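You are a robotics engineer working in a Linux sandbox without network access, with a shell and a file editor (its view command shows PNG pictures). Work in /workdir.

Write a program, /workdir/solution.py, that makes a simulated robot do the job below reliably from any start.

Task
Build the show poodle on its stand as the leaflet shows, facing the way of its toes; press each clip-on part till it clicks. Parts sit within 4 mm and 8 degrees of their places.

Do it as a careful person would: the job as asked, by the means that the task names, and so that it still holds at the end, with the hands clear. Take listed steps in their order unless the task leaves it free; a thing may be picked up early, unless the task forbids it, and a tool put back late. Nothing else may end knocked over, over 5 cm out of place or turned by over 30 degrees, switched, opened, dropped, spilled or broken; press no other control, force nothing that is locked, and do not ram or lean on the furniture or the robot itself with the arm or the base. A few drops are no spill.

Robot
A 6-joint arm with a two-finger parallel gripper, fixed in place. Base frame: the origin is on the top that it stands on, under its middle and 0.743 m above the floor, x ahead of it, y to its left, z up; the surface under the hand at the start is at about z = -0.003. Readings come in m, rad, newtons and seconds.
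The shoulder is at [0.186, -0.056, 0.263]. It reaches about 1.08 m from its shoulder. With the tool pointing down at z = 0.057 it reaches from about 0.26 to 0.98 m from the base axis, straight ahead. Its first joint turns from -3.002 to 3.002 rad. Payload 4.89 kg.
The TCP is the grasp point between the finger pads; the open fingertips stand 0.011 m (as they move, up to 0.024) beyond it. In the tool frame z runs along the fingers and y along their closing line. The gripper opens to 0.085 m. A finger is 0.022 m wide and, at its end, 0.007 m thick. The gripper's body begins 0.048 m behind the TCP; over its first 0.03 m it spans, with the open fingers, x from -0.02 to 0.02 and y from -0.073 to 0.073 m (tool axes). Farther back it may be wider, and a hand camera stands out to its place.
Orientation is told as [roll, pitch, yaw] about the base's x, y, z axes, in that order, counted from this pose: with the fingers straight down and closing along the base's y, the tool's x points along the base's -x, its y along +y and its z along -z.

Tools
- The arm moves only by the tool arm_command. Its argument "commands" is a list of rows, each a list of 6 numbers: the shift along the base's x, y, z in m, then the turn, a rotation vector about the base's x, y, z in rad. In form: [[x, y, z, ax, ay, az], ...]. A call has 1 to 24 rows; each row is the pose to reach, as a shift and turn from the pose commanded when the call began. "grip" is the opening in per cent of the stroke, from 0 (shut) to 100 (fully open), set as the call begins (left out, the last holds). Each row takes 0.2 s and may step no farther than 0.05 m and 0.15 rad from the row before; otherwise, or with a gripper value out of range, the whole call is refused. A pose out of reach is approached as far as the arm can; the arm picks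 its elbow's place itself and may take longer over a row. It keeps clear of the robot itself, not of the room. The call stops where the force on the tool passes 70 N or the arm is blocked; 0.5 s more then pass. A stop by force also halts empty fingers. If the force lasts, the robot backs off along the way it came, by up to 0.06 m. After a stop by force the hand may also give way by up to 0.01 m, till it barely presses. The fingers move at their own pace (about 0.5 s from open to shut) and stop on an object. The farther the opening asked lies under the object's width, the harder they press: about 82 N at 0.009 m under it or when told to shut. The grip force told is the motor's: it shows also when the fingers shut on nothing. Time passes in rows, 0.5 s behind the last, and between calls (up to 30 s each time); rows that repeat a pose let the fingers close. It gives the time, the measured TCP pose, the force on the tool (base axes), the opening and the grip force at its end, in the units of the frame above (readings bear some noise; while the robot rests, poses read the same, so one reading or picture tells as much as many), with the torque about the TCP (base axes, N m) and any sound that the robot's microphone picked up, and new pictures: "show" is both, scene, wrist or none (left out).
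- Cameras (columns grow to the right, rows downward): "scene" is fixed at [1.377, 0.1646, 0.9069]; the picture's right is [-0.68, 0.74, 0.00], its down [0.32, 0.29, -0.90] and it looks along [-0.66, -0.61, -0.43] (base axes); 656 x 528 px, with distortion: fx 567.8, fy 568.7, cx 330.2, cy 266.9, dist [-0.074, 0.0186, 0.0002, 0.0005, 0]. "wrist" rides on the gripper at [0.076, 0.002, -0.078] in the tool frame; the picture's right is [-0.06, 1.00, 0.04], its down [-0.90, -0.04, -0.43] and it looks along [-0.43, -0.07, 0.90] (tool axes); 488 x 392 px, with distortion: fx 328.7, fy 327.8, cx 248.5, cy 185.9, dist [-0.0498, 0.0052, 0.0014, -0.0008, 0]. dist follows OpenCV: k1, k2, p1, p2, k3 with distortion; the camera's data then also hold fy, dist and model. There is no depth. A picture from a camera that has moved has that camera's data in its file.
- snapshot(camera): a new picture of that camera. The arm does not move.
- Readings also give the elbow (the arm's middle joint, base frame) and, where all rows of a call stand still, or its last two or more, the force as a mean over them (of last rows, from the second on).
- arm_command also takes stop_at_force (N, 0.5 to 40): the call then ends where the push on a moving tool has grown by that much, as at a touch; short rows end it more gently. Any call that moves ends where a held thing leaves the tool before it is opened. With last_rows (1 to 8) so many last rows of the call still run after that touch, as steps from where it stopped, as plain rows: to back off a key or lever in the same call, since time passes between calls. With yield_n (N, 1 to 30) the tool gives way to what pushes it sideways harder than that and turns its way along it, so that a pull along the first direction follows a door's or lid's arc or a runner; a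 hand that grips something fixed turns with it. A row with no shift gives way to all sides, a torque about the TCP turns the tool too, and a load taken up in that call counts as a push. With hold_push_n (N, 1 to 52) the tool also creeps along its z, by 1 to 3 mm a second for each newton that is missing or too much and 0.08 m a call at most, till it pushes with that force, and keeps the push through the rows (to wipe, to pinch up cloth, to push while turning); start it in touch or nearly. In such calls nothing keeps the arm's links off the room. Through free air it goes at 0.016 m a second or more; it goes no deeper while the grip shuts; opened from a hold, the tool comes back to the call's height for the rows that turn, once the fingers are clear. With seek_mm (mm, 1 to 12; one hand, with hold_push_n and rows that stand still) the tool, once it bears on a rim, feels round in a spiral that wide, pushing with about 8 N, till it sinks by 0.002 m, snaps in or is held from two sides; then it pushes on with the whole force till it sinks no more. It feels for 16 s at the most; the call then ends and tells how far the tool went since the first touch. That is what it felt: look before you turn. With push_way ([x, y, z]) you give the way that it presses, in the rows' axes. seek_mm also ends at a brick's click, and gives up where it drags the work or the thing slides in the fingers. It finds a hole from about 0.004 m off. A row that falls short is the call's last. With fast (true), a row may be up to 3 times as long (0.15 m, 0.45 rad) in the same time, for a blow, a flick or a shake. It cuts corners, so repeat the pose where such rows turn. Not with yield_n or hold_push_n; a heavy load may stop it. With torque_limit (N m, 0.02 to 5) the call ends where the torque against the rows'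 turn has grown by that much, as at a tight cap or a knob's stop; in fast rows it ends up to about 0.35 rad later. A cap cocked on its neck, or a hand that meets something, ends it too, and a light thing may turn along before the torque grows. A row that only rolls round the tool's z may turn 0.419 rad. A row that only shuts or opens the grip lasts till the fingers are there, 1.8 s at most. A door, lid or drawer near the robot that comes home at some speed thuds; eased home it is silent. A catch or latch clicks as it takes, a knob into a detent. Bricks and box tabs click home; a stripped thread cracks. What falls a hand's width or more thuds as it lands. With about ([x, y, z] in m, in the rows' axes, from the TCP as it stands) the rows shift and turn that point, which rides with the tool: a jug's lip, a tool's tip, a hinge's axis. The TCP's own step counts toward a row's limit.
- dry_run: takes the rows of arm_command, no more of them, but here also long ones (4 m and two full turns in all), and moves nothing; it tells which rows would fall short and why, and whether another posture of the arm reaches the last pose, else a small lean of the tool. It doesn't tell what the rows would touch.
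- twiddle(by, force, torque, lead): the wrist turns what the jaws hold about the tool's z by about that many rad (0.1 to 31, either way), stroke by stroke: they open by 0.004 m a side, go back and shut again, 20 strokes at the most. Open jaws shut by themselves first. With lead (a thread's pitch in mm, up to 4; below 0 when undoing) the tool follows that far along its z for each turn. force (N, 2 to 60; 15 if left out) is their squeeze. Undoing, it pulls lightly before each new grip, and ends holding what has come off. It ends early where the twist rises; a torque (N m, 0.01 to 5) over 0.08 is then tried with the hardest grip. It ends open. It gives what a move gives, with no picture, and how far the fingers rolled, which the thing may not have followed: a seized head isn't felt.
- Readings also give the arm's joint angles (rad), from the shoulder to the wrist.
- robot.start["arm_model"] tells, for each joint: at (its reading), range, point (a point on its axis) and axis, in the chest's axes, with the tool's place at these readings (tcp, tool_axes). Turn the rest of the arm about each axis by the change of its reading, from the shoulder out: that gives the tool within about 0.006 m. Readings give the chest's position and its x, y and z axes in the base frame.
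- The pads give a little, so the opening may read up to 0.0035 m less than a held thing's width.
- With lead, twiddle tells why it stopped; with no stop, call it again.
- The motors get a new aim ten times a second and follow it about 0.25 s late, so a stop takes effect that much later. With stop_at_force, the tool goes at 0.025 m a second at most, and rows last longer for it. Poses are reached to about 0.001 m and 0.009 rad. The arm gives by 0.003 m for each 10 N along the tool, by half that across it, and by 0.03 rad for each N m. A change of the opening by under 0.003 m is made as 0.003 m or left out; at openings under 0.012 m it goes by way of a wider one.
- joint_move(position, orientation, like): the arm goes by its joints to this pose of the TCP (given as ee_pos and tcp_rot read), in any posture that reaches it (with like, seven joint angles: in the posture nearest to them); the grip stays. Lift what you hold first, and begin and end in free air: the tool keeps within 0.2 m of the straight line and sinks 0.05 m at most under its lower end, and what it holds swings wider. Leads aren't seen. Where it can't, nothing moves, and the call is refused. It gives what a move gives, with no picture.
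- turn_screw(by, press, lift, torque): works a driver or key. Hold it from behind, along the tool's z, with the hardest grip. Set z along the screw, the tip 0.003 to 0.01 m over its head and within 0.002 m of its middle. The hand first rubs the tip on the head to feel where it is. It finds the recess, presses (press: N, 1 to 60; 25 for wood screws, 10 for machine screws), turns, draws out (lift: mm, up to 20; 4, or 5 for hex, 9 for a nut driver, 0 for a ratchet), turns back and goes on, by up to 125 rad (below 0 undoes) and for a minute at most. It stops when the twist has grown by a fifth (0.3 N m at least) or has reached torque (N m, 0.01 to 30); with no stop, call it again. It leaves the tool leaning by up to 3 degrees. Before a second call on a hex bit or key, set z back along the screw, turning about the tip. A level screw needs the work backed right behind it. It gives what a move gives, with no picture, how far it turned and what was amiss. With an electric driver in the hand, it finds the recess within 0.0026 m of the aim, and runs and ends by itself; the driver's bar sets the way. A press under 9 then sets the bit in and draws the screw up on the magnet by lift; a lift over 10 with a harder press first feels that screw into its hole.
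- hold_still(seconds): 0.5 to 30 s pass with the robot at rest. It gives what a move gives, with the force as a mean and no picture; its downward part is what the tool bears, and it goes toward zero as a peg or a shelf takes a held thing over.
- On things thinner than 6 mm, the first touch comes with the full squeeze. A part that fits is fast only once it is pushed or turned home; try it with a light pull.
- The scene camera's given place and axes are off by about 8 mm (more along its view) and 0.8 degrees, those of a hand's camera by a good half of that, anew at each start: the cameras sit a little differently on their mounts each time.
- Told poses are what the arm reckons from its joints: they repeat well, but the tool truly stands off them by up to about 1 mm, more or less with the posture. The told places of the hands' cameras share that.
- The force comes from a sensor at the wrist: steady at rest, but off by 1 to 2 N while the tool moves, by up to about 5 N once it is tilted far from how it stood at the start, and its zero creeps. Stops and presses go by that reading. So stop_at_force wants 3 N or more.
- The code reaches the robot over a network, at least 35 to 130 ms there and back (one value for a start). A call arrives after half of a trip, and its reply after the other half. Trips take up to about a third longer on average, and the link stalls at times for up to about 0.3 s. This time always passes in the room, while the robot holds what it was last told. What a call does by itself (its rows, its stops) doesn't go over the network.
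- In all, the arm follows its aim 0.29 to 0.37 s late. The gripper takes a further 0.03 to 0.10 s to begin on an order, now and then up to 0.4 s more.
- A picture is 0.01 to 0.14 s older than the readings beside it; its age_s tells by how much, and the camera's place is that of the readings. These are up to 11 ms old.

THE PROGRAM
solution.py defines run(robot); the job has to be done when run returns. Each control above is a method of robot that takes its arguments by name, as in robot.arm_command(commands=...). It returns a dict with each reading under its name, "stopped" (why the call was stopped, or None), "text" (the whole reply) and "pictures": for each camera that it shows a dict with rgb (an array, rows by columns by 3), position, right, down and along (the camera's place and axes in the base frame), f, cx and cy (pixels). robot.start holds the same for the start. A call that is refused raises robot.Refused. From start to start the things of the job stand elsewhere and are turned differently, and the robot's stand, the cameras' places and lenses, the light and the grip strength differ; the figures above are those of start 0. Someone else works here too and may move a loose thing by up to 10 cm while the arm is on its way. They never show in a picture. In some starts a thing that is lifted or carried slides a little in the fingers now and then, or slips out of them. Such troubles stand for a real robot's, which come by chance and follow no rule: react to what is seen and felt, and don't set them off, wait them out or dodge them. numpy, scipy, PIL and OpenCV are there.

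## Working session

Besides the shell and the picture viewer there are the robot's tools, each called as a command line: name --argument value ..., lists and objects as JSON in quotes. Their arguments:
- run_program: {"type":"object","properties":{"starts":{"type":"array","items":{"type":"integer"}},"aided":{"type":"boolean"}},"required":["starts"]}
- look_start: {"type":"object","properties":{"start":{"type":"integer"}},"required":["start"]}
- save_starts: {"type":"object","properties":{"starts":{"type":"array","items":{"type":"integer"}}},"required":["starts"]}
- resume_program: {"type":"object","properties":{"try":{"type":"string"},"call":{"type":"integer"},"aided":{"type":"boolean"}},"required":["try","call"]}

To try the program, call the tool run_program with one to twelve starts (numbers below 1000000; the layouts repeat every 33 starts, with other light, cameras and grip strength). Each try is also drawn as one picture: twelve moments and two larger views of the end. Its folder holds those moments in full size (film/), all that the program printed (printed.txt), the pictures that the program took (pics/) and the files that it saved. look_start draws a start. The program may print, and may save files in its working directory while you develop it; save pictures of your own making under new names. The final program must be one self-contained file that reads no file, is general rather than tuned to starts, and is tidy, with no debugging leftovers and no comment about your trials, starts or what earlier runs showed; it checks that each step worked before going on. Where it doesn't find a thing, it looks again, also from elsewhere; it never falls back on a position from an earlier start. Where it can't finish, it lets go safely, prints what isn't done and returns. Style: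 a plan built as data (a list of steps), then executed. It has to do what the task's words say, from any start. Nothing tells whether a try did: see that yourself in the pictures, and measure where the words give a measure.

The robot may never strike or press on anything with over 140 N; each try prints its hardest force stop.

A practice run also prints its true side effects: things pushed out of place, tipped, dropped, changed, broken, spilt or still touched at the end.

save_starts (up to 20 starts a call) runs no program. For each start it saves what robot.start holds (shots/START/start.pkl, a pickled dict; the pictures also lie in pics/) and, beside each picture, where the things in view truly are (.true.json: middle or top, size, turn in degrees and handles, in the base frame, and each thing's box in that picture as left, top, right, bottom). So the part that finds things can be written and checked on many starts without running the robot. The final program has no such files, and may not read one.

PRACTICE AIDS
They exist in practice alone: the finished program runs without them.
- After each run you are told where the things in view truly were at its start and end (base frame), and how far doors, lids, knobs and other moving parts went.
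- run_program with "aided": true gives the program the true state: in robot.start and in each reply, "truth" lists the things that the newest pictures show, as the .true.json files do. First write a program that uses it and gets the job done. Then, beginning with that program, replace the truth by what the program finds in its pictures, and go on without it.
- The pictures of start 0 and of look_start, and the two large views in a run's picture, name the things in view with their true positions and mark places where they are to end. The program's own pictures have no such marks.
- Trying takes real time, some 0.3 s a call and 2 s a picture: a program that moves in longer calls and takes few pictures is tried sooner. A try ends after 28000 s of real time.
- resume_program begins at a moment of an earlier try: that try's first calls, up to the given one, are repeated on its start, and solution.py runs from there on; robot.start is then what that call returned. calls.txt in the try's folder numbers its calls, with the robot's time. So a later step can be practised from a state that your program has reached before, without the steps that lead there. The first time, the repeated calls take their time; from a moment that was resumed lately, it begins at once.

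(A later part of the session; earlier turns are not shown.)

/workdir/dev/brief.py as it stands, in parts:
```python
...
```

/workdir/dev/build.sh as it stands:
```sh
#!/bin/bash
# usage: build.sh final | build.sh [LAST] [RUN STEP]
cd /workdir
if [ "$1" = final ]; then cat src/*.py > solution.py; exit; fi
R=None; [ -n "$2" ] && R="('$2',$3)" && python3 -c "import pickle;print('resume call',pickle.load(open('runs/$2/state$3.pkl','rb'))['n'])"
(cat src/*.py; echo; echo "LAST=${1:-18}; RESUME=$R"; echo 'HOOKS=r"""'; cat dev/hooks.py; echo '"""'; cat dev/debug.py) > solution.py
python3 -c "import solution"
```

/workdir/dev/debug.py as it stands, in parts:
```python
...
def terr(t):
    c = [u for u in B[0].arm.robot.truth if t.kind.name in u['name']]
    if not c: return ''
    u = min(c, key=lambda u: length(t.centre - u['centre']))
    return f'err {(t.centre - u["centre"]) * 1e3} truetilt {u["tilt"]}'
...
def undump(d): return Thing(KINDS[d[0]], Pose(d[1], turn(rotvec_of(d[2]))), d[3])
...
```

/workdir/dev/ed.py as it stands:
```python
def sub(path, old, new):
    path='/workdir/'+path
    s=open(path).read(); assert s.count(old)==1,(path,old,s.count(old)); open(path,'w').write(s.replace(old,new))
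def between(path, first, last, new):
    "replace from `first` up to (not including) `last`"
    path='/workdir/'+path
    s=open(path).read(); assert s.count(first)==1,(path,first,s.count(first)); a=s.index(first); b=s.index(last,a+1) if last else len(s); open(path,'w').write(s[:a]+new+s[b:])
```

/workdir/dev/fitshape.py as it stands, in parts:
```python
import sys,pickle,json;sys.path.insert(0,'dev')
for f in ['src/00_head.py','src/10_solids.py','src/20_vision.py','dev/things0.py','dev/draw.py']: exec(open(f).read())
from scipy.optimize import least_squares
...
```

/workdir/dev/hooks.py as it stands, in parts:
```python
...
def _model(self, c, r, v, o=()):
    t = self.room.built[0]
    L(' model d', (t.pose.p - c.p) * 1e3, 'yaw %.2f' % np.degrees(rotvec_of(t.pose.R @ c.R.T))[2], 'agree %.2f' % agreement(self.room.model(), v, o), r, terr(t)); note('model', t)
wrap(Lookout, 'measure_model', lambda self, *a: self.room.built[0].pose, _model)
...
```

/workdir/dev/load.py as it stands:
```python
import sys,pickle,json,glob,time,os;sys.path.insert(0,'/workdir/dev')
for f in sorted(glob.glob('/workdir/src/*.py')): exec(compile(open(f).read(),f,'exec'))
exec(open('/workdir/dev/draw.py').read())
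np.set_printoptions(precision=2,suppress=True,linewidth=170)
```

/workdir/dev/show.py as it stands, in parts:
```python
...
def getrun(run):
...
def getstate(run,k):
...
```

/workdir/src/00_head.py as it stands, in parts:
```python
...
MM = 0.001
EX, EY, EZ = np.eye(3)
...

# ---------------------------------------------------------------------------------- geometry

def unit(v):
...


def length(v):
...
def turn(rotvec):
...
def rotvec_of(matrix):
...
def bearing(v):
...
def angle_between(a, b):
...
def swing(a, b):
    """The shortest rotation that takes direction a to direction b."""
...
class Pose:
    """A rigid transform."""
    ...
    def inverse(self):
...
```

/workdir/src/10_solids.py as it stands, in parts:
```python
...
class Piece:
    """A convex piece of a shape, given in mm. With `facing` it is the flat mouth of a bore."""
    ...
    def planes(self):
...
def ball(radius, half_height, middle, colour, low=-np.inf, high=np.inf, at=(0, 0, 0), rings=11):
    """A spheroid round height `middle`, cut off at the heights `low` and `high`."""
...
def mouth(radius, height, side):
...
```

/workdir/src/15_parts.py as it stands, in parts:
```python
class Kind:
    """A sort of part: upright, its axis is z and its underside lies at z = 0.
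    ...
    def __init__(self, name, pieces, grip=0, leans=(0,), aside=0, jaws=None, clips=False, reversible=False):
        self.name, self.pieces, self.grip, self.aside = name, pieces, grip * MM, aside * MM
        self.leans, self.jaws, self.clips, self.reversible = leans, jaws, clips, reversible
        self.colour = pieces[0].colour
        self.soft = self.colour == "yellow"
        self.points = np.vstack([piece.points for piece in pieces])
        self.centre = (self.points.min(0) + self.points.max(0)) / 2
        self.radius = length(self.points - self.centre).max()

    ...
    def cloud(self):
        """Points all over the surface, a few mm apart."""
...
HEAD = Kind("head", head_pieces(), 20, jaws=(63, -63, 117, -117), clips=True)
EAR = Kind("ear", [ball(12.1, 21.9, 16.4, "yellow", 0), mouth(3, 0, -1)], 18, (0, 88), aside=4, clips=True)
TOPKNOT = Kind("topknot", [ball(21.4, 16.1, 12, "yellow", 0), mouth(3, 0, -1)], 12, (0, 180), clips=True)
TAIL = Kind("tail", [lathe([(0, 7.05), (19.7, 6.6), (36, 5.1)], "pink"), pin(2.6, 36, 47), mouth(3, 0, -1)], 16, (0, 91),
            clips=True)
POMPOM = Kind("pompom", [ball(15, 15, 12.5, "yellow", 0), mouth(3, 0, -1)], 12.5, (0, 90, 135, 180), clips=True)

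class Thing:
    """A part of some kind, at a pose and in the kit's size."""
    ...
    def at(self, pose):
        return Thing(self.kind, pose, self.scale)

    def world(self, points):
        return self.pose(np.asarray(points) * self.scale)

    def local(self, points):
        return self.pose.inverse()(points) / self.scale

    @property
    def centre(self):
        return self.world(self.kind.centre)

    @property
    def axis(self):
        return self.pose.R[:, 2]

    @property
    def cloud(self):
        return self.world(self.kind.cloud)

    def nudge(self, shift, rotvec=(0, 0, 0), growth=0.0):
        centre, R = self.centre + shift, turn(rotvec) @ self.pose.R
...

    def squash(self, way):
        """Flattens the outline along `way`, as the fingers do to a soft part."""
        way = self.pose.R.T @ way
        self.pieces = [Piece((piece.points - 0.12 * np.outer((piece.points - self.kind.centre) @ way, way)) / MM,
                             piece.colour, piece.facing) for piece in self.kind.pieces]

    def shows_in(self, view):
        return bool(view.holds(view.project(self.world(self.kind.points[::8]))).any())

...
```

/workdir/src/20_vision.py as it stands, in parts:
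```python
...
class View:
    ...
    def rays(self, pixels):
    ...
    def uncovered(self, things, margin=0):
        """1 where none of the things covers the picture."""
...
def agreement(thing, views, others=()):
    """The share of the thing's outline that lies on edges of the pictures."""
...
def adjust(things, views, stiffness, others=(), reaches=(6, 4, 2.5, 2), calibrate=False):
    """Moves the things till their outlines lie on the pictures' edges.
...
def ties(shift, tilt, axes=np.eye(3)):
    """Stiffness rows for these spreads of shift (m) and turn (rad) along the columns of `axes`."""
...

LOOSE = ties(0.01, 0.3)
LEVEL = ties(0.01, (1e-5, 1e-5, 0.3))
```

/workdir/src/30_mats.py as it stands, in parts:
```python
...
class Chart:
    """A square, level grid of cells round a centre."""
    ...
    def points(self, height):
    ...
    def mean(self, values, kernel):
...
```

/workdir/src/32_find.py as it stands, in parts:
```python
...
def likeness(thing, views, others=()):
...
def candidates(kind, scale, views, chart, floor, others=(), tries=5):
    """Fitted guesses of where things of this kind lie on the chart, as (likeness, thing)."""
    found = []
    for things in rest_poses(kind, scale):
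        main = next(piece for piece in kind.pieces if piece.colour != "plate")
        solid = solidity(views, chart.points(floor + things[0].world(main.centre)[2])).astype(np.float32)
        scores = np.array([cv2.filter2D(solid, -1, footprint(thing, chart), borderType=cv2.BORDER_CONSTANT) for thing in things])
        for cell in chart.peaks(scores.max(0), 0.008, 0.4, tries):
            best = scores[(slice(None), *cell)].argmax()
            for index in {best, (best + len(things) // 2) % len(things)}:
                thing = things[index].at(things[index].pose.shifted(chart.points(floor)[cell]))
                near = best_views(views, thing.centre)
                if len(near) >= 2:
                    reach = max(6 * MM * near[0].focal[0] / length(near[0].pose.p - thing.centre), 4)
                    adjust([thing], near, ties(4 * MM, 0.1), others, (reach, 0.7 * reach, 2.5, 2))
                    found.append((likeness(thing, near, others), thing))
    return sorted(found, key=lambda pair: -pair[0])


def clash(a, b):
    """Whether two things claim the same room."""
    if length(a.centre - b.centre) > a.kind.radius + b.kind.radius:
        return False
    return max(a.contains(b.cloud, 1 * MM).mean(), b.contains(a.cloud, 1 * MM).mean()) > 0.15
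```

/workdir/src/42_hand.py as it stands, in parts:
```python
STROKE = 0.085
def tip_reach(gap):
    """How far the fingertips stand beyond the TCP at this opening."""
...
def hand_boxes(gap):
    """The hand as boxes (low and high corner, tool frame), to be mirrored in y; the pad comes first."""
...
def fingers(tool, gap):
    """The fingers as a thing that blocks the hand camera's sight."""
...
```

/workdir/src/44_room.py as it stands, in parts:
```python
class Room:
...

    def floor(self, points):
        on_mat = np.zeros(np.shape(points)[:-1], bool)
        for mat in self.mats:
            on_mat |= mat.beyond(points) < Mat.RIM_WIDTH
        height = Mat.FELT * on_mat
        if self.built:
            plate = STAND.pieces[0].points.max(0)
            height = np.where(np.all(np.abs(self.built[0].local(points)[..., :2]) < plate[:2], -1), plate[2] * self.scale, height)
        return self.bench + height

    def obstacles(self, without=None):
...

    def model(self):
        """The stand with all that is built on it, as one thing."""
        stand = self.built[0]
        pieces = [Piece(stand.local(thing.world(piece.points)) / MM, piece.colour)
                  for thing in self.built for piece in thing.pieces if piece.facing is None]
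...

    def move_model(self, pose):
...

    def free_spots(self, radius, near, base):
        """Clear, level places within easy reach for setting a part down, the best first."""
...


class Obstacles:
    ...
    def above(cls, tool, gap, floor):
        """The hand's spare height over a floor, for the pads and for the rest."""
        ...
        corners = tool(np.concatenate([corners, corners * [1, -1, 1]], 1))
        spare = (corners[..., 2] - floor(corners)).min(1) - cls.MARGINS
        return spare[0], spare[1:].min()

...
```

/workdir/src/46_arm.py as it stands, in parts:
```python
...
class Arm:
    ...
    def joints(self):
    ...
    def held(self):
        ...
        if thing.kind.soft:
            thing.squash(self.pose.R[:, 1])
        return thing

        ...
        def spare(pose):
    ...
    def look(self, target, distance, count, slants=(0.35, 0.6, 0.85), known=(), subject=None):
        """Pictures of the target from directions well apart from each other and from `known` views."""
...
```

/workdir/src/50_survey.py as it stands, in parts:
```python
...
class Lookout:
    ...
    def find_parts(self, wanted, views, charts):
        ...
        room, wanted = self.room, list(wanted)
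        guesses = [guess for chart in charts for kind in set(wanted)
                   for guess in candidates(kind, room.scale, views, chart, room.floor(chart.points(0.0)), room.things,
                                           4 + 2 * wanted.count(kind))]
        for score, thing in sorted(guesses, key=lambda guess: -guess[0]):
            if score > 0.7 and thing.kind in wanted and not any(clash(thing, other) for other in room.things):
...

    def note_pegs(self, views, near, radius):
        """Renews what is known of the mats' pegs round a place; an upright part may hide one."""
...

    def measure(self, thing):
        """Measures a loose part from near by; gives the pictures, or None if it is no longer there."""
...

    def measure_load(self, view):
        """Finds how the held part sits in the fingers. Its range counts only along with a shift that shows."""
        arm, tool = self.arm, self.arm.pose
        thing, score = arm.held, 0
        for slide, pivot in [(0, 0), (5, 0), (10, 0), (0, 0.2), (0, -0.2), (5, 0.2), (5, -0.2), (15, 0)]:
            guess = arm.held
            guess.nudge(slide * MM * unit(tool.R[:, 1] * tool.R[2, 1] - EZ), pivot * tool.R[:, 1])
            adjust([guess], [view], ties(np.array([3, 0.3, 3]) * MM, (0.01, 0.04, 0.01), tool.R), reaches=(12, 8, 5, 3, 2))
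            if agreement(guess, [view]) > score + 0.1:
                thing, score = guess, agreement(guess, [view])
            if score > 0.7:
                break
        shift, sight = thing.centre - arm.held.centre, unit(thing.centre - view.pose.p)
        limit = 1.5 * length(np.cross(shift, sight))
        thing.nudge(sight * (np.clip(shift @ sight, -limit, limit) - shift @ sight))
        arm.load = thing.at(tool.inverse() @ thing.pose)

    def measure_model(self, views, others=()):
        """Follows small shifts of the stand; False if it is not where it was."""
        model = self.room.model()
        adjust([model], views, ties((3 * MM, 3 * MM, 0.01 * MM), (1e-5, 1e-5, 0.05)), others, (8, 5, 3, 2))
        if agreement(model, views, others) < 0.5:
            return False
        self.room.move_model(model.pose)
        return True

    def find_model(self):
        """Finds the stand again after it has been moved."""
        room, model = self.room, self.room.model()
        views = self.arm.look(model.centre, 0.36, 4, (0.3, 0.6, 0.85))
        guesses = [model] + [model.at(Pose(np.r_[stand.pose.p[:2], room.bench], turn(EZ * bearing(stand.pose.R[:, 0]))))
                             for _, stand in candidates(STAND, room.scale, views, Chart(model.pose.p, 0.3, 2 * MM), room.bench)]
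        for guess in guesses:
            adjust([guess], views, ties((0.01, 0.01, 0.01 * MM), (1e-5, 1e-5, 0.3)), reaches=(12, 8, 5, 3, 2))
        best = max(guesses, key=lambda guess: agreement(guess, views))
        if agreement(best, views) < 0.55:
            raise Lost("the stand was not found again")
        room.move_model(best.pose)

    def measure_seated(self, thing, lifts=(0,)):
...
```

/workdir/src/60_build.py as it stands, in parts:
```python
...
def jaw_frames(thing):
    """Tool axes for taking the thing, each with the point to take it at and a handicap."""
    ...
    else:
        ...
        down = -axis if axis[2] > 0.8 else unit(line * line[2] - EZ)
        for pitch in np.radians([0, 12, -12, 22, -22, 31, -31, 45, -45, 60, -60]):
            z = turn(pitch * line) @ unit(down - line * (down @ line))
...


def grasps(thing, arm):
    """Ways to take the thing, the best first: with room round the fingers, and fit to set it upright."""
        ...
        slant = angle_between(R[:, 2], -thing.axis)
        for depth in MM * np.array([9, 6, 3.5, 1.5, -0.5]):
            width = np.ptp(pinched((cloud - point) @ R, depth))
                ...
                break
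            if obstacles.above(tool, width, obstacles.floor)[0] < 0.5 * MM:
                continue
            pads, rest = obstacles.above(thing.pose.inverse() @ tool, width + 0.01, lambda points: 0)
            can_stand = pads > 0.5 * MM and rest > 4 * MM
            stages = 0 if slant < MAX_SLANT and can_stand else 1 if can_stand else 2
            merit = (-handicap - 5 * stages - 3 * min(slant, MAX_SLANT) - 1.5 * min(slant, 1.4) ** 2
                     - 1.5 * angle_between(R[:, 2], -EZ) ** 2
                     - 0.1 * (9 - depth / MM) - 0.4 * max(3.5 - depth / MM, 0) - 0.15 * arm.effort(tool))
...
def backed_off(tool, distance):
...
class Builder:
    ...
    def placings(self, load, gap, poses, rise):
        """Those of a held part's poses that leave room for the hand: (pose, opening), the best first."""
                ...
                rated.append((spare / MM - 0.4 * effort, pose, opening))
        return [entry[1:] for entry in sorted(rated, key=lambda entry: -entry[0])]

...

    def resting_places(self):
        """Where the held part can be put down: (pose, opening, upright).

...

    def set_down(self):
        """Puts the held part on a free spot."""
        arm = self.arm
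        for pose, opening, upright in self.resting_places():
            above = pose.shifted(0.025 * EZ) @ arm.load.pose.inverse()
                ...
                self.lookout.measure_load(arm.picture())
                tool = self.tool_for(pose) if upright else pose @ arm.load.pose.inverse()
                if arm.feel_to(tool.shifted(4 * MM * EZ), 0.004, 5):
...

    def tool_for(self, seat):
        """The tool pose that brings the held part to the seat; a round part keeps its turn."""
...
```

```bash
cd /workdir && cat > /tmp/e.py <<'EOF'
exec(open('/workdir/dev/ed.py').read())
p='src/15_parts.py'
sub(p,'''        self.soft = self.colour == "yellow"
''','''        self.soft = self.colour == "yellow"
        self.bead = self.soft and not reversible  # its outline hardly tells where its bore is
''')
sub(p,'POMPOM = Kind("pompom", [ball(15, 15, 12.5, "yellow", 0), mouth(3, 0, -1)], 12.5, (0, 90, 135, 180), clips=True)',
 'POMPOM = Kind("pompom", [ball(14.6, 14.2, 10.65, "yellow", 0), mouth(3, 0, -1)], 10.65, (0, 180), clips=True)')
between(p,'    def squash(self, way):','    def shows_in','''    def squash(self, way, width):
        """Flattens the outline along `way`, as fingers that are `width` apart do to a soft part."""
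        way = self.pose.R.T @ way
        share = np.clip(1 - width / (np.ptp(self.kind.points @ way) * self.scale), 0, 0.12)
        self.pieces = [Piece((piece.points - share * np.outer((piece.points - self.kind.centre) @ way, way)) / MM,
                             piece.colour, piece.facing) for piece in self.kind.pieces]

''')
sub('src/46_arm.py','thing.squash(self.pose.R[:, 1])','thing.squash(self.pose.R[:, 1], self.gap + 0.5 * MM)')
sub('src/20_vision.py','LOOSE = ties(0.01, 0.3)\n','')

sub('src/32_find.py','def clash(a, b):','''def dark_spot(thing, view, others):
    """The pixel of a dark hole that the picture shows within the thing's outline, or None."""
    nearer = [other for other in others if length(other.centre - view.pose.p) < length(thing.centre - view.pose.p)]
    inside = (1 - view.uncovered([thing])) & view.uncovered(nearer, 2) & cv2.erode(view.clear, None, iterations=3)
    size = 2 * int(4.5 * MM * view.focal[0] / length(view.pose.p - thing.centre)) + 1
    light = view.planes[..., 0] * inside
    filled = cv2.morphologyEx(light, cv2.MORPH_CLOSE, cv2.getStructuringElement(cv2.MORPH_ELLIPSE, (size, size)))
    depth = (filled - light) / (filled + 10) * cv2.erode(inside, None, iterations=2)
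    if depth.max() < 0.3:
        return None
    labels = ndimage.label(depth > depth.max() / 2)[0]
    return np.argwhere(labels == labels.flat[depth.argmax()]).mean(0)[::-1]


def turned_to(thing, axis):
    """The thing, turned about its grip point to have this axis."""
    R = swing(thing.axis, axis) @ thing.pose.R
    return thing.at(Pose(thing.world(thing.kind.grip * EZ) - thing.kind.grip * thing.scale * R[:, 2], R))


def by_its_bore(thing, views, others):
    """Guesses for a bead, as (likeness, thing), that have its bore where the pictures show it; none if they don't."""
    middle, ways = thing.world(thing.kind.grip * EZ), []
    for view in views:
        pixel = dark_spot(thing, view, others)
        if pixel is not None:
            ray = view.rays(pixel)
            aside = np.cross(ray, np.cross(view.pose.p - middle, ray))
            ways.append(ray * np.sqrt(max(length(middle - thing.pose.p) ** 2 - aside @ aside, 0)) - aside)
    if not ways:
        return []
    guesses = [turned_to(thing, axis) for axis in (sum(ways), thing.axis * np.sign(sum(ways) @ thing.axis))]
    for guess in guesses:
        adjust([guess], views, ties(4 * MM, 0.2), others, (8, 5, 3, 2))
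    return [(likeness(guess, views, others), guess) for guess in guesses]


def clash(a, b):''')

p='src/50_survey.py'
between(p,'    def measure(self, thing):','    def measure_load','''    def identify(self, thing, views):
        """The ways in which a loose part may lie near its known place, as (likeness, thing), the best first."""
        room, kind = self.room, thing.kind
        others = [other for other in room.things if other is not thing]
        chart = Chart(thing.centre, kind.radius + 0.04, 1.5 * MM)
        kept = Thing(kind, thing.pose, room.scale)
        adjust([kept], views, ties(4 * MM, 0.1), others, (8, 5, 3, 2))
        guesses = [(likeness(kept, views, others), kept)]
        guesses += candidates(kind, room.scale, views, chart, room.floor(chart.points(0.0)), others, 2)
        guesses = best_first((score + 0.02 * (guess.axis[2] > 0.9), guess) for score, guess in guesses
                             if not any(clash(guess, other) for other in others))
        if guesses and kind.bead:
            score, best = guesses[0]
            unseen = [(score, turned_to(best, EZ))] if kind is POMPOM else guesses
            return best_first(by_its_bore(best, views, others)) or unseen
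        return guesses

    def measure(self, thing):
        """Measures a loose part from near by; gives the pictures, or None if it is no longer there."""
        room, kind, views = self.room, thing.kind, []
        for count in (2, 2 if kind.bead else 1):
            slants = (0.85, 1.05) if kind.bead and views else (0.35, 0.6, 0.85)
            views += self.arm.look(thing.centre, 0.14 + kind.radius, count, slants, views, thing)
            guesses = self.identify(thing, views) if len(views) > 1 else []
            score, best = guesses[0] if guesses else (0, None)
            rivals = [other + 0.06 for other, guess in guesses if guess.axis @ best.axis < 0.8 and not kind.reversible]
            if score > max([0.8] + rivals) and kind is not POMPOM:
                break
        if score < 0.6:
            room.loose.remove(thing)
            room.missing.append(thing)
            return None
        thing.pose, thing.scale = best.pose, room.scale
        if kind.reversible and thing.axis[2] < 0:
            thing.nudge(np.zeros(3), np.pi * thing.pose.R[:, 0])
        self.note_pegs(views, thing.centre, kind.radius + 0.025)
        return views

''')
between(p,'    def measure_load(self, view):','    def find_model','''    def measure_load(self, view):
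        """Finds how the held part sits in the fingers. Its range counts only along with a shift that shows."""
        arm, tool = self.arm, self.arm.pose
        thing, score = arm.held, 0.3
        swivel = 0.1 if thing.kind in (TOPKNOT, POMPOM) else 1.0
        stiffness = ties(np.array([3, 0.3, 3]) * MM, swivel * np.array([0.01, 0.04, 0.01]), tool.R)
        for slide, pivot in [(0, 0), (5, 0), (10, 0), (0, 0.2), (0, -0.2), (5, 0.2), (5, -0.2), (15, 0)]:
            guess = arm.held
            guess.nudge(slide * MM * unit(tool.R[:, 1] * tool.R[2, 1] - EZ), swivel * pivot * tool.R[:, 1])
            adjust([guess], [view], stiffness, reaches=(12, 8, 5, 3, 2))
            if agreement(guess, [view]) > score + 0.1:
                thing, score = guess, agreement(guess, [view])
            if score > 0.7:
                break
        shift, sight = thing.centre - arm.held.centre, unit(thing.centre - view.pose.p)
        limit = 1.5 * length(np.cross(shift, sight))
        thing.nudge(sight * (np.clip(shift @ sight, -limit, limit) - shift @ sight))
        arm.load = thing.at(tool.inverse() @ thing.pose)

    def measure_model(self, views, others=()):
        """Follows small shifts of the stand, and turns of the head; False if the stand is not where it was."""
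        room = self.room
        model = Group(room.built)
        adjust([model], views, ties((3 * MM, 3 * MM, 0.01 * MM), (1e-5, 1e-5, 0.05)), others, (8, 5, 3, 2))
        if agreement(model, views, others) < 0.5:
            return False
        model.take_along()
        if room.head:
            head, rest = Group(room.head), [*others, *(thing for thing in room.built if thing not in room.head)]
            guesses = [head.at(head.pose @ Pose(R=turn(yaw * EZ))) for yaw in (0, 0.12, -0.12, 0.3, -0.3)]
            for guess in guesses:
                adjust([guess], views, ties((2 * MM, 2 * MM, 0.01 * MM), (1e-5, 1e-5, 0.1)), rest, (8, 5, 3, 2))
            head.pose = max(guesses, key=lambda guess: agreement(guess, views, rest)).pose
            if agreement(head, views, rest) > 0.55:
                head.take_along()
        return True

''')
sub(p,'''        room, model = self.room, self.room.model()
''','''        room, model = self.room, Group(self.room.built)
''')
sub(p,'''        room.move_model(best.pose)
''','''        model.pose = best.pose
        model.take_along()
''')
sub(p,'for kind in set(wanted)','for kind in dict.fromkeys(wanted)')
sub(p,'for score, thing in sorted(guesses, key=lambda guess: -guess[0]):','for score, thing in best_first(guesses):')
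sub('src/32_find.py','return sorted(found, key=lambda pair: -pair[0])','return best_first(found)')
sub('src/00_head.py','''# ---------------------------------------------------------------------------------- geometry
''','''def best_first(entries):
    """Tuples that begin with a score, sorted."""
    return sorted(entries, key=lambda entry: -entry[0])


# ---------------------------------------------------------------------------------- geometry
''')
between('src/44_room.py','    def model(self):','    def free_spots','')
sub('src/44_room.py','''    def floor(self, points):''','''    @property
    def head(self):
        """The built head and what rides on it; it can swivel on the neck."""
        return [thing for thing in self.built if thing.kind in (HEAD, EAR, TOPKNOT)]

    def floor(self, points):''')
s=open('/workdir/src/15_parts.py').read().rstrip('\n')+'''


class Group(Thing):
    """Several things as one, in the frame of the first."""

    def __init__(self, members):
        first = members[0]
        pieces = [Piece(first.local(thing.world(piece.points)) / MM, piece.colour)
                  for thing in members for piece in thing.pieces if piece.facing is None]
        super().__init__(Kind("group", pieces), first.pose, first.scale)
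        self.members = members

    def take_along(self):
        """Moves the members to where the group now is."""
        before = self.members[0].pose
        change = Pose(self.pose.p, turn(rotvec_of(self.pose.R @ before.R.T))) @ Pose(-before.p)
        for thing in self.members:
            thing.pose = change @ thing.pose


'''
open('/workdir/src/15_parts.py','w').write(s)
sub('dev/hooks.py','agreement(self.room.model(), v, o), r, terr(t))','agreement(Group(self.room.built), v, o), r, terr(t), *(("headyaw %.1f" % np.degrees(bearing(self.room.head[0].pose.R[:, 0])), [u["yaw"] for u in self.arm.robot.truth if "head" in u["name"]]) if self.room.head else ()))')
sub('dev/debug.py',"if t.kind.name in u['name']]","if t.kind.name.replace('pompom', 'pompon').replace('tail', 'poodle tail') in u['name']]")

p='src/60_build.py'
sub(p,"return [entry[1:] for entry in sorted(rated, key=lambda entry: -entry[0])]","return [entry[1:] for entry in best_first(rated)]")
sub(p,'''- 1.5 * min(slant, 1.4) ** 2
                     - 1.5''','''- 1.5 * min(slant, 1.4) ** 2
                     - 8 * max(slant - 2, 0) - 1.5''')
between(p,'    def resting_places(self):','    def set_down(self):','''    def resting_poses(self, lean, drop):
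        """Free places for the held part with its axis at this lean, `drop` over the ground: (pose, opening)."""
        arm, load = self.arm, self.arm.load
        level = unit(np.cross(load.axis, EY)) if abs(load.axis[1]) < 0.7 else EZ
        up = np.cos(lean) * load.axis - np.sin(lean) * level * np.sign(level[2])
        rest = load.at(Pose(R=swing(up, EZ) @ load.pose.R))
        rest.nudge(-np.r_[rest.centre[:2], rest.cloud[:, 2].min() - drop])
        for spot in self.room.free_spots(length(rest.cloud[:, :2]).max(), arm.pose.p, arm.linkage.base):
            poses = [Pose(spot, turn(yaw * EZ)) @ rest.pose for yaw in np.arange(16) * np.pi / 8]
            yield from self.placings(load, arm.gap, poses, 0.025)[:8 if lean or load.kind.jaws else 3]

    def resting_places(self):
        """Where to put the held part down: as upright as the grasp allows, and where it can be taken well again."""
        load = self.arm.load
        leans = (0, 20, 40, 55, 65, 75, 85, 100, 120, 150, 180) if load.kind in (TOPKNOT, POMPOM) else load.kind.leans
        for drop in (0, 0.004, 0.012):
            awkward = []
            for lean in np.radians(leans):
                for pose, opening in self.resting_poses(lean, drop):
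                    if any(grasp.stages <= (lean > 0) for grasp in grasps(load.at(pose), self.arm)[:1]):
                        yield pose, opening
                    else:
                        awkward.append((pose, opening))
            yield from awkward

''')
sub(p,'for pose, opening, upright in self.resting_places():','for pose, opening in self.resting_places():')
sub(p,'tool = self.tool_for(pose) if upright else','tool = self.tool_for(pose) if pose.R[2, 2] > 0.99 else')
EOF
python3 /tmp/e.py && cat > /tmp/a.py <<'EOF'
__name__='x'; exec(open('/workdir/dev/show.py').read())
for run,k in (('012_start0',14),('014_start0',14)):
    V,fits=getrun(run)
    for f in fits:
        if f[1]=='measure' and f[2][0] in('ear','topknot') and (f[0]<1200 or run[2]=='4'):
            b=getstate(run,k)
            t=undump(f[2]); vs=[V[n] for n in V if f[0]-7<=n<=f[0] and V[n].who[-3]=='measure']
            b.room.loose=[undump(d) for d in f[3]][len(b.room.built):]+[t]
            g=b.lookout.identify(t,vs); u=min(vs[-1].truth,key=lambda u:length(t.centre-u['centre']))
            print(run,f[0],f[2][0],[dark_spot(t,v,[]) is not None for v in vs],[(round(float(s),2),round(np.degrees(angle_between(x.axis,EZ)))) for s,x in g[:3]],u['tilt'],(g[0][1].centre-u['centre'])*1e3)
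EOF
python3 /tmp/a.py; dev/build.sh 18 014_start0 15
```

```text
012_start0 967 ear [False] [(1.0, 87)] 85 [-0.91 -1.18 -0.72]
012_start0 994 ear [False, False] [(1.0, 99), (1.0, 99), (0.76, 81)] 99 [-0.05  0.15  0.19]
012_start0 1021 ear [False, False] [(1.02, 1), (1.02, 1), (0.37, 98)] 0 [ 0.59 -0.17 -0.06]
012_start0 1045 ear [False, False] [(1.02, 0), (1.02, 0), (0.39, 103)] 0 [ 0.23 -0.78 -0.05]
012_start0 1081 ear [False, False] [(0.99, 86), (0.99, 85), (0.73, 95)] 85 [-0.13 -0.58  0.07]
012_start0 1106 ear [False, True] [(1.0, 99), (1.0, 99)] 100 [-0.14 -0.42  0.27]
012_start0 1128 ear [True, False] [(0.99, 85), (0.99, 85)] 85 [-0.14 -0.35 -0.5 ]
012_start0 1150 ear [False, True] [(0.99, 85), (0.99, 85)] 85 [ 0.26  0.15 -0.29]
012_start0 1172 ear [False, False] [(1.0, 85), (1.0, 85), (0.73, 93)] 85 [-0.2   0.21 -0.6 ]
012_start0 1197 ear [False, True] [(0.98, 85), (0.98, 85)] 85 [ 0.25 -0.18 -0.21]
014_start0 1082 ear [False, False] [(1.0, 100), (1.0, 99), (0.79, 81)] 100 [0.22 0.02 0.36]
014_start0 1105 ear [False, True] [(1.0, 86), (1.0, 86)] 85 [ 0.53  0.2  -0.69]
014_start0 1133 ear [False, False] [(1.02, 0), (1.02, 0), (0.5, 44)] 0 [ 0.04  0.22 -0.04]
014_start0 1175 topknot [False, False] [(0.93, 1), (0.92, 1), (0.8, 180)] 0 [0.51 0.2  0.15]
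014_start0 1206 topknot [True, True, True] [(0.97, 164), (0.97, 164)] 165 [ 0.28  0.13 -0.17]
014_start0 1296 topknot [True, True, True] [(0.99, 165), (0.99, 165)] 165 [ 0.46  0.05 -0.29]
resume call 1168
```

resume_program --try "014_start0" --call 1168 --aided true

```text
start 0: the program ran to its end; ended at 2622 s after 308 calls; force stops 0; side effects: poodle tail is still touched; picture: runs/015_start0/film.png
truly, at the start (base frame, m): poodle stand middle [0.265, -0.501, 0.035], turned -64.0 degrees; ankle cuff middle [0.19, -0.93, 0.01], turned -118.0 degrees; ankle cuff middle [0.286, -0.845, 0.018], turned -71.0 degrees; ankle cuff middle [0.185, -0.82, 0.018], turned -35.0 degrees; ankle cuff middle [0.254, -0.68, 0.018], turned -95.0 degrees; poodle body middle [0.348, -0.786, 0.055], turned 0.0 degrees; poodle neck middle [0.395, -0.321, 0.024], turned -88.0 degrees; mane ring middle [0.439, -0.197, 0.015], turned -165.0 degrees; model collar middle [0.288, -0.176, 0.01], turned -2.0 degrees; foreleg middle [0.192, -0.648, 0.016], turned -112.0 degrees; foreleg middle [0.093, -0.749, 0.007], turned -102.0 degrees; hind leg middle [0.159, -0.793, 0.018], turned -61.0 degrees; hind leg middle [0.05, -0.856, 0.01], turned -46.0 degrees; poodle head middle [0.342, -0.24, 0.029], turned -20.0 degrees; poodle ear middle [0.171, -0.181, 0.008], turned -29.0 degrees; poodle ear middle [0.322, -0.319, 0.015], turned 55.0 degrees
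truly, at the end (base frame, m): poodle stand middle [0.265, -0.501, 0.035], turned -64.0 degrees; ankle cuff middle [0.226, -0.462, 0.04], turned 36.0 degrees; ankle cuff middle [0.272, -0.554, 0.04], turned -103.0 degrees; ankle cuff middle [0.302, -0.54, 0.04], turned 63.0 degrees; ankle cuff middle [0.257, -0.448, 0.04], turned -129.0 degrees; poodle body middle [0.265, -0.502, 0.165], turned -64.0 degrees; mane ring middle [0.289, -0.549, 0.175], turned 117.0 degrees; model collar middle [0.289, -0.55, 0.19], turned -35.0 degrees; foreleg middle [0.302, -0.54, 0.088], turned 2.0 degrees; hind leg middle [0.257, -0.448, 0.088], turned -14.0 degrees; poodle head middle [0.295, -0.563, 0.228], turned -64.0 degrees; poodle ear middle [0.319, -0.534, 0.225], turned -16.0 degrees; topknot middle [0.289, -0.549, 0.255], turned 121.0 degrees; poodle tail middle [0.392, -0.245, 0.047], turned -155.0 degrees; tail pompon middle [0.267, -0.251, 0.017], turned -137.0 degrees; head parts board middle [0.347, -0.265, 0.006], turned 78.0 degrees
Traceback (most recent call last):
  File "solution.py", line 1920, in run
    real_run(spy)
    ~~~~~~~~^^^^^
  File "solution.py", line 1802, in run
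    builder.carry_out(step)
    ~~~~~~~~~~~~~~~~~^^^^^^
  File "solution.py", line 1888, in g
    r = f(self, *a, **k)
  File "solution.py", line 1564, in carry_out
    raise Trouble(f"{step.kind.name}: {reason}")
<run_path>.Trouble: tail: it could not be brought to its place
```

```bash
cd /workdir && python3 dev/brief.py 015_start0 15 18 | head -120
```

```text
STEP 15 topknot call 1169 t 0 cpu 0
 measure topknot [445.5 -265.8 18.2] moved [0.1 -0.1 0.2] tilt 1 err [0.5 0.2 0.2] truetilt 0 like 0.90 views 2
 grasp w39.6 o55.6 m7.9 tilt1 slant0 0
 gap 35.2/40 True
 load d [-0.1 0.1 -0.1] rot [0. 0. -0.] slant 0.3 agree 0.96 err [0.3 0.2 0.5] truetilt 0
 fit
 load d [0. -0.1 -0.1] rot [0. 0. 0.] slant 0.3 agree 0.92 err [-0.3 0.1 0.6] truetilt 1
 model d [0.6 0.6 0. ] yaw 1.26 agree 0.89 True err [0.2 -0.6 1.8] truetilt 0 headyaw -63.6 [-64.0]
 home [290.1 -549.5 266.7]
 load d [-0.2 0. -0.4] rot [-0. 0. 0.] slant 0.4 agree 0.92 err [0.3 0. 0.1] truetilt 1
 model d [0.3 0.1 0. ] yaw -0.06 agree 0.88 True err [0.5 -0.4 1.8] truetilt 0 headyaw -63.5 [-64.0]
 home [290.2 -549.4 266.3]
 #1196 t1897 8 [0.7 -0.3 -9.5] {saf: 6} -> [290.1 -549.7 271.8] F [-1.0, 0.0, -0.4] gap 38.5/58
 #1197 t1898 3 [0. 0. -3.5] {saf: 12} -> [290. -549.4 269. ] F [-1.6, -1.0, 2.2] gap 38.5/58
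 #1198 t1899 2 [-0.1 -0.1 0.9] -> [289.8 -549.6 269. ] F [-1.1, -0.8, 0.4] gap 38.5/57
 #1199 t1900 2 [-0.1 -0. -2.7] -> [289.8 -549.6 268.7] F [-2.2, -0.4, 4.1] gap 38.5/58
 #1200 t1902 2 [-0.2 0. -2.7] -> [289.6 -550.4 268.4] F [-1.6, 0.2, 10.2] gap 38.5/58
 #1201 t1903 2 [-0.1 0.1 -2.7] -> [289.9 -550.6 268.3] F [-2.1, 0.7, 14.9] gap 38.5/58
 #1202 t1904 2 [-0.2 0.2 -2.7] -> [289.8 -550.5 268.2] F [-1.2, 0.8, 21.2] gap 38.5/58
 #1203 t1905 2 [-0.1 0.2 -2.7] -> [289.7 -550.6 268.1] F [-1.6, 1.5, 28.1] gap 38.5/58
 #1204 t1906 2 [-0.1 0.3 -2.7] -> [289.9 -550.8 268.2] F [-2.0, 1.7, 32.2] gap 38.5/58
 #1205 t1907 2 [-0.2 0.3 -2.7] -> [289.6 -550.7 268. ] F [-0.8, 2.3, 38.0] gap 38.5/59
 #1206 t1908 2 [-0. 0.4 -2.7] -> [289.6 -550.3 267.2] F [-2.4, 1.4, 41.2] gap 38.5/58 {'heard': 'snap'}
 #1207 t1910 3 [-0.3 0.3 15.7] -> [289.1 -549.4 267.2] F [-0.9, -3.0, 8.1] gap 38.5/58
 #1208 t1911 2 [-0. -0.4 3.2] -> [289.1 -548.9 267.3] F [-0.5, -3.0, 2.2] gap 38.5/57
 #1209 t1912 2 [0. -0.4 0.9] -> [289.1 -549.1 267.4] F [-0.8, -1.2, 0.3] gap 38.5/58
 seated topknot d [-1.4 0.3 0.8] rot [0.2 -0. -1.1] err [-0.1 -0.2 -0.4] truetilt 0
STEP 16 tail call 1217 t 1922 cpu 8
 measure tail [367.3 -186.7 10.8] moved [0.4 0. 0.3] tilt 92 err [0.3 -0.7 -0.2] truetilt 91 like 0.99 views 2
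 grasp w12.7 o22.7 m-8.1 tilt0 slant92 2
 gap 12.5/81 True
 load d [0. 0. -0.3] rot [0. 2.2 0.4] slant 94.3 agree 0.89 err [0.5 -0.1 0. ] truetilt 92
 fit
 set_down
 load d [0.6 -0. -0.2] rot [0. 0.3 0.1] slant 94.6 agree 0.88 err [0.2 0.1 0.6] truetilt 89
 #1238 t1985 7 [0.2 0.4 -5.8] {saf: 3} -> [387. -240.5 33.2] F [-0.7, -0.6, 0.6] gap 12.0/80 {'stopped': 'row 6:force'}
 measure tail [392.7 -246.9 10.6] moved [0.3 -1.1 -1.8] tilt 92 err [0.7 0.1 -0.4] truetilt 91 like 0.92 views 2
 grasp w12.8 o28.8 m-7.6 tilt0 slant91 2
 gap 12.0/71 True
 load d [0.6 0.1 -0.2] rot [0. 2.4 0.3] slant 93.7 agree 0.86 err [-0. 0.4 0.9] truetilt 91
 fit
 set_down
 load d [0.1 -0.2 -0.4] rot [0. 0. -0.] slant 93.7 agree 0.87 err [0.1 0.2 0.9] truetilt 88
 #1263 t2050 7 [0.2 -0.2 -5.6] {saf: 3} -> [386.9 -240.2 32.8] F [-0.6, -0.6, 0.1] gap 12.0/70 {'stopped': 'row 6:force'}
 measure tail [390.7 -247.8 10.6] moved [-1.2 -2.6 -1.8] tilt 92 err [0.7 -0.8 -0.4] truetilt 91 like 0.92 views 2
 grasp w12.8 o28.8 m-7.6 tilt0 slant92 2
 gap 12.7/77 True
 load d [0.6 0.3 -0.3] rot [0. 2. 0.2] slant 93.7 agree 0.90 err [0.6 -0.3 -0.3] truetilt 91
 fit
 set_down
 load d [0.1 -0.2 -0.2] rot [0. 0.4 -0. ] slant 94.0 agree 0.88 err [0.6 -0.3 0. ] truetilt 89
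 #1285 t2111 7 [0.4 0.1 -5.2] {saf: 3} -> [386.9 -240.6 32.7] F [-0.7, -0.9, -0.1] gap 12.7/76 {'stopped': 'row 6:force'}
 measure tail [390.2 -248.7 10.9] moved [-1.6 -3.3 -0.8] tilt 91 err [0.2 -0.7 -0.1] truetilt 91 like 0.93 views 2
 grasp w12.8 o28.8 m-7.5 tilt0 slant91 2
 gap 12.7/74 True
 load d [0.5 0.3 -0.3] rot [-0. 2.1 -0.1] slant 93.6 agree 0.85 err [0.1 -0.2 0.2] truetilt 91
 fit
 set_down
 load d [0.2 -0.3 -0.4] rot [-0. 0.5 -0.1] slant 94.1 agree 0.88 err [-0.2 -0.1 0.9] truetilt 89
 #1306 t2171 7 [-0. 0.3 -5.3] {saf: 3} -> [387.1 -240.2 32.2] F [-1.0, -1.2, 0.7] gap 12.7/74 {'stopped': 'row 6:force'}
 measure tail [402.7 -239.4 10.6] moved [10.3 6.2 -1.4] tilt 91 err [0.7 -0.4 -0.4] truetilt 91 like 0.92 views 2
 grasp w12.7 o28.7 m-7.6 tilt0 slant92 2
 gap 12.0/80 True
 load d [0.1 -0.1 -0.1] rot [0. 2.3 0.2] slant 94.0 agree 0.85 err [0.7 -0. -0.3] truetilt 91
 fit
 set_down
 load d [0.1 0.1 -0.2] rot [0. 0. 0.2] slant 94.0 agree 0.88 err [0. -0.6 0.3] truetilt 88
 #1331 t2236 7 [-0.1 0.5 -5.5] {saf: 3} -> [389.1 -237.3 32.9] F [-0.4, -1.3, 0.5] gap 12.5/80 {'stopped': 'row 7:force'}
 measure tail [388.3 -246.3 11. ] moved [-4. -1.9 -1.2] tilt 92 err [0.3 -0.3 0. ] truetilt 91 like 0.93 views 2
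 grasp w12.7 o28.7 m-7.5 tilt0 slant92 2
 gap 12.0/74 True
 load d [0.1 -0.2 -0.4] rot [0. 2.1 -0.2] slant 93.8 agree 0.87 err [-0.2 -0. 0.3] truetilt 91
 fit
 set_down
 load d [0.1 0.2 -0.2] rot [0. -0.1 0.1] slant 93.7 agree 0.86 err [-0.1 0.2 1.1] truetilt 88
 #1352 t2296 7 [0.1 -0.1 -5.2] {saf: 3} -> [389.2 -238.4 33. ] F [-0.9, -0.7, 0.3] gap 12.0/73 {'stopped': 'row 6:force'}
 measure tail [394.3 -245.1 10.9] moved [2.3 0.4 -1.7] tilt 92 err [0.3 -1.1 -0.1] truetilt 91 like 0.93 views 2
 grasp w12.7 o28.7 m-7.5 tilt0 slant92 2
 gap 12.7/80 True
 load d [0.2 0. -0.1] rot [0. 2. 0.5] slant 93.5 agree 0.86 err [1. -0.6 0.4] truetilt 91
 fit
 set_down
 load d [0.1 -0. -0.7] rot [0. 0.3 0. ] slant 93.8 agree 0.85 err [0.4 -0.3 1. ] truetilt 89
 #1373 t2356 7 [-0.2 0.2 -5.5] {saf: 3} -> [389.2 -238.4 32.4] F [-0.5, -1.5, 0.3] gap 12.7/79 {'stopped': 'row 7:force'}
 measure tail [394.2 -245.6 11.2] moved [2.1 0.1 -1.1] tilt 91 err [0.2 -0.6 0.2] truetilt 91 like 0.93 views 2
 grasp w12.7 o28.7 m-7.5 tilt0 slant91 2
 gap 12.0/70 True
 load d [0.3 0.1 -0.1] rot [0. 2.3 0.3] slant 93.7 agree 0.85 err [0.5 -0. 0.9] truetilt 91
 fit
 set_down
 load d [0.1 0.2 -0.3] rot [0. 0.1 0.1] slant 93.8 agree 0.87 err [0.1 0.5 0.5] truetilt 88
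 #1394 t2415 7 [-0.2 0.3 -5.8] {saf: 3} -> [388.7 -237.9 33.2] F [-0.5, -0.9, 0.2] gap 12.0/69 {'stopped': 'row 5:force'}
 measure tail [390.9 -247. 11.2] moved [-1. -2. -2.] tilt 91 err [-0.1 -1. 0.2] truetilt 91 like 0.93 views 2
 grasp w12.8 o28.8 m-7.5 tilt0 slant91 2
 gap 12.0/77 True
 load d [0.2 0.2 -0.4] rot [-0. 2.7 0.2] slant 94.2 agree 0.85 err [0.3 -0.3 0.8] truetilt 92
 fit
 set_down
 load d [0.1 -0.1 -0.4] rot [-0. 0.4 -0.1] slant 94.6 agree 0.86 err [-0. 0.3 1.1] truetilt 89
 #1418 t2478 8 [-0. -0.4 -6. ] {saf: 3} -> [389.7 -238.2 32.7] F [-0.9, -1.2, 0.2] gap 12.0/76 {'stopped': 'row 7:force'}
 measure tail [391.7 -246.6 11.3] moved [-1. -1.2 -1.4] tilt 92 err [0.7 -0.6 0.3] truetilt 91 like 0.93 views 2
 grasp w12.7 o28.7 m-7.5 tilt0 slant92 2
 gap 12.0/72 True
 load d [1.6 0.3 -0.5] rot [0. 1.9 0.6] slant 93.9 agree 0.84 err [0. 0.7 0.8] truetilt 91
 fit
 set_down
 load d [0.1 -0. -0.9] rot [0. 0.4 0.1] slant 94.3 agree 0.84 err [0.2 0.7 1.5] truetilt 89
 #1439 t2538 7 [0.3 -0.3 -5.1] {saf: 3} -> [389.1 -239.2 33.8] F [-0.7, -2.0, -0.3] gap 12.0/72 {'stopped': 'row 4:force'}
 measure tail [393.6 -247.1 10.8] moved [1.6 -1.6 -3.3] tilt 91 err [0.6 -0.1 -0.2] truetilt 91 like 0.93 views 2
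 grasp w12.7 o28.7 m-7.5 tilt0 slant91 2
 gap 12.5/70 True
 load d [0.1 0.1 -0. ] rot [0. 2.5 -0. ] slant 93.8 agree 0.88 err [0.4 -0.9 -0. ] truetilt 91
 fit
 set_down
 load d [0.1 0.1 -0.5] rot [0. 0.4 0.2] slant 94.2 agree 0.85 err [0.4 -0.3 0.7] truetilt 89
 #1460 t2598 8 [-0.3 -0.1 -6. ] {saf: 3} -> [388.8 -238. 32.5] F [-0.8, -1.2, -0.4] gap 12.5/70 {'stopped': 'row 6:force'}
 measure tail [392.7 -245.5 11.2] moved [0.5 -0.2 -1.3] tilt 92 err [0.7 -0.5 0.2] truetilt 92 like 0.96 views 2
 grasp w12.7 o28.7 m-7.5 tilt0 slant92 2
 gap 12.5/68 True
 load d [0.3 0. -0.1] rot [0. 1.9 0.1] slant 94.0 agree 0.85 err [0.5 -0.4 0. ] truetilt 91
```

```bash
cd /workdir && cat > /tmp/e.py <<'EOF'
exec(open('/workdir/dev/ed.py').read())
sub('src/15_parts.py','mouth(3, 0, -1)], 16, (0, 91),','mouth(3, 0, -1)], 21, (0, 91),')
sub('src/44_room.py','''        spare = (corners[..., 2] - floor(corners)).min(1) - cls.MARGINS
        return spare[0], spare[1:].min()''','''        heights = (corners[..., 2] - floor(corners)).min(1)
        return heights[0] - 0.3 * MM, (heights - cls.MARGINS)[1:].min()''')
p='src/60_build.py'
sub(p,'''            if obstacles.above(tool, width, obstacles.floor)[0] < 0.5 * MM:
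                continue
''','''            lift = max(0.5 * MM - obstacles.above(tool, width, obstacles.floor)[0], 0) / max(-R[2, 2], 0.1)
            if lift > 2.5 * MM:
                continue
            tool, depth = backed_off(tool, lift), depth - lift
''')
sub(p,'[9, 6, 3.5, 1.5, -0.5]','[9, 6, 3.5, 1.5]')
sub(p,'[0, 12, -12, 22, -22, 31, -31, 45, -45, 60, -60]','[0, 12, -12, 20, -20, 25, -25, 31, -31, 45, -45, 60, -60]')
EOF
python3 /tmp/e.py && cat > /tmp/a.py <<'EOF'
__name__='x'; exec(open('/workdir/dev/show.py').read())
b=getstate('015_start0',16); V,fits=getrun('015_start0')
for f in [f for f in fits if f[1]=='measure' and f[2][0]=='tail'][:2]:
    t=undump(f[2]); b.room.loose=[undump(d) for d in f[3]][len(b.room.built):]+[t]
    t0=time.time(); G=grasps(t,b.arm); print(len(G),time.time()-t0, (t.centre[2]-b.room.floor(t.centre))*1e3)
    for g in G[:6]:
        tip=t.local(g.tool((0,0,tip_reach(g.width))))
        print(' m%.1f st%d tilt%.0f slant%.0f'%(g.merit,g.stages,np.degrees(angle_between(g.tool.R[:,2],-EZ)),np.degrees(angle_between(g.tool.R[:,2],-t.axis))),tip*1e3)
EOF
python3 /tmp/a.py
```

```text
41 2.141329526901245 5.3796351132110996
 m-7.2 st2 tilt0 slant92 [ 0.02 -4.98 21.15]
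 m-7.3 st2 tilt0 slant92 [ 0.01 -3.75 21.11]
 m-7.9 st2 tilt12 slant80 [ 0.01 -2.55 20.54]
 m-7.9 st2 tilt12 slant104 [ 0.01 -2.52 21.62]
 m-8.2 st2 tilt20 slant72 [ 0.   -0.96 20.68]
 m-8.3 st2 tilt0 slant92 [ 0.01 -1.61 21.05]
41 0.7251770496368408 5.20383776571947
 m-7.2 st2 tilt0 slant92 [-0.09 -4.79 21.13]
 m-7.3 st2 tilt0 slant92 [-0.07 -3.75 21.1 ]
 m-8.0 st2 tilt12 slant80 [-0.05 -2.35 20.57]
 m-8.0 st2 tilt12 slant104 [-0.05 -2.32 21.56]
 m-8.3 st2 tilt20 slant72 [-0.01 -0.76 20.75]
 m-8.3 st2 tilt0 slant92 [-0.03 -1.61 21.04]
```

```bash
cd /workdir && cat > /tmp/a.py <<'EOF'
__name__='x'; exec(open('/workdir/dev/show.py').read())
b=getstate('015_start0',16); V,fits=getrun('015_start0'); arm=b.arm
f=[f for f in fits if f[1]=='measure' and f[2][0]=='tail'][1]
thing=t=undump(f[2]); b.room.loose=[undump(d) for d in f[3]][len(b.room.built):]+[t]
print(b.room.bench, b.room.floor(t.centre), t.cloud[:,2].min())
ob=b.room.obstacles(t)
for R,point,h in jaw_frames(t):
    if abs(R[2,1])>.01 or abs(R[:,1]@t.axis)>.5: continue
    sl=np.degrees(angle_between(R[:,2],-t.axis))
    if not 55<sl<80: continue
    depth=1.5e-3;width=.0127
    tool = Pose(point + R[:, 2] * (depth - tip_reach(min(width, STROKE))), R)
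    T=thing.pose.inverse() @ tool
    c=hand_boxes(width+.01)[:, ob.CORNERS, np.arange(3)]
    print('%.0f'%sl,t.local(point)[2]*1e3,arm.linkage.joints(tool) is not None,np.array(ob.above(tool,width,ob.floor))*1e3,T(c)[...,2].min(1)*1e3)
EOF
python3 /tmp/a.py
```

```text
-0.0029060634462009446 0.0053939365537990554 0.0046311752670754455
80 20.999999999999993 False [ 1.21 13.71] [  8.55  11.08   7.19   9.64  12.79 -12.53  67.03  -8.53]
72 20.999999999999993 False [-0.2  11.75] [ 8.77 13.19 12.55 17.61 23.11  3.49 79.39 12.02]
67 20.999999999999993 False [-1.04 10.45] [ 9.01 14.58 15.98 22.62 29.53 13.68 86.54 24.97]
61 20.999999999999993 False [-1.98  8.82] [ 9.41 16.29 20.13 28.59 37.14 25.97 94.44 40.44]
80 27.434333361245898 False [ 1.05 13.54] [14.55 17.08 13.19 15.64 18.79 -6.53 73.03 -2.53]
72 27.434333361245898 False [-0.37 11.59] [14.77 19.19 18.55 23.61 29.11  9.49 85.39 18.02]
67 27.434333361245898 False [-1.21 10.28] [15.01 20.58 21.98 28.62 35.53 19.68 92.54 30.97]
61 27.434333361245898 False [-2.15  8.65] [ 15.41  22.29  26.13  34.59  43.14  31.97 100.44  46.44]
80 14.565666638754035 False [ 1.38 13.87] [  2.55   5.08   1.19   3.64   6.79 -18.53  61.03 -14.53]
72 14.565666638754035 False [-0.04 11.92] [ 2.77  7.19  6.55 11.61 17.11 -2.51 73.39  6.02]
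67 14.565666638754035 False [-0.88 10.61] [ 3.01  8.58  9.98 16.62 23.53  7.68 80.54 18.97]
61 14.565666638754035 False [-1.82  8.98] [ 3.41 10.29 14.13 22.59 31.14 19.97 88.44 34.44]
80 20.999999999999993 True [ 1.21 13.71] [  8.55  11.08   7.19   9.64  12.79  -0.73 -60.82  -8.53]
72 20.999999999999993 True [-0.2  11.75] [  8.77  13.19  12.55  17.61  23.11  14.88 -43.94  12.02]
67 20.999999999999993 True [-1.04 10.45] [  9.01  14.58  15.98  22.62  29.53  24.69 -32.75  24.97]
61 20.999999999999993 True [-1.98  8.82] [  9.41  16.29  20.13  28.59  37.14  36.42 -18.79  40.44]
80 27.434333361245898 True [ 1.05 13.54] [ 14.55  17.08  13.19  15.64  18.79   5.27 -54.82  -2.53]
72 27.434333361245898 True [-0.37 11.59] [ 14.77  19.19  18.55  23.61  29.11  20.88 -37.94  18.02]
67 27.434333361245898 True [-1.21 10.28] [ 15.01  20.58  21.98  28.62  35.53  30.69 -26.75  30.97]
61 27.434333361245898 True [-2.15  8.65] [ 15.41  22.29  26.13  34.59  43.14  42.42 -12.79  46.44]
80 14.565666638754035 True [ 1.38 13.87] [  2.55   5.08   1.19   3.64   6.79  -6.73 -66.82 -14.53]
72 14.565666638754035 True [-0.04 11.92] [  2.77   7.19   6.55  11.61  17.11   8.88 -49.94   6.02]
67 14.565666638754035 True [-0.88 10.61] [  3.01   8.58   9.98  16.62  23.53  18.69 -38.75  18.97]
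61 14.565666638754035 True [-1.82  8.98] [  3.41  10.29  14.13  22.59  31.14  30.42 -24.79  34.44]
```

```bash
cd /workdir && dev/build.sh 18 015_start0 16
```

```text
resume call 1217
```

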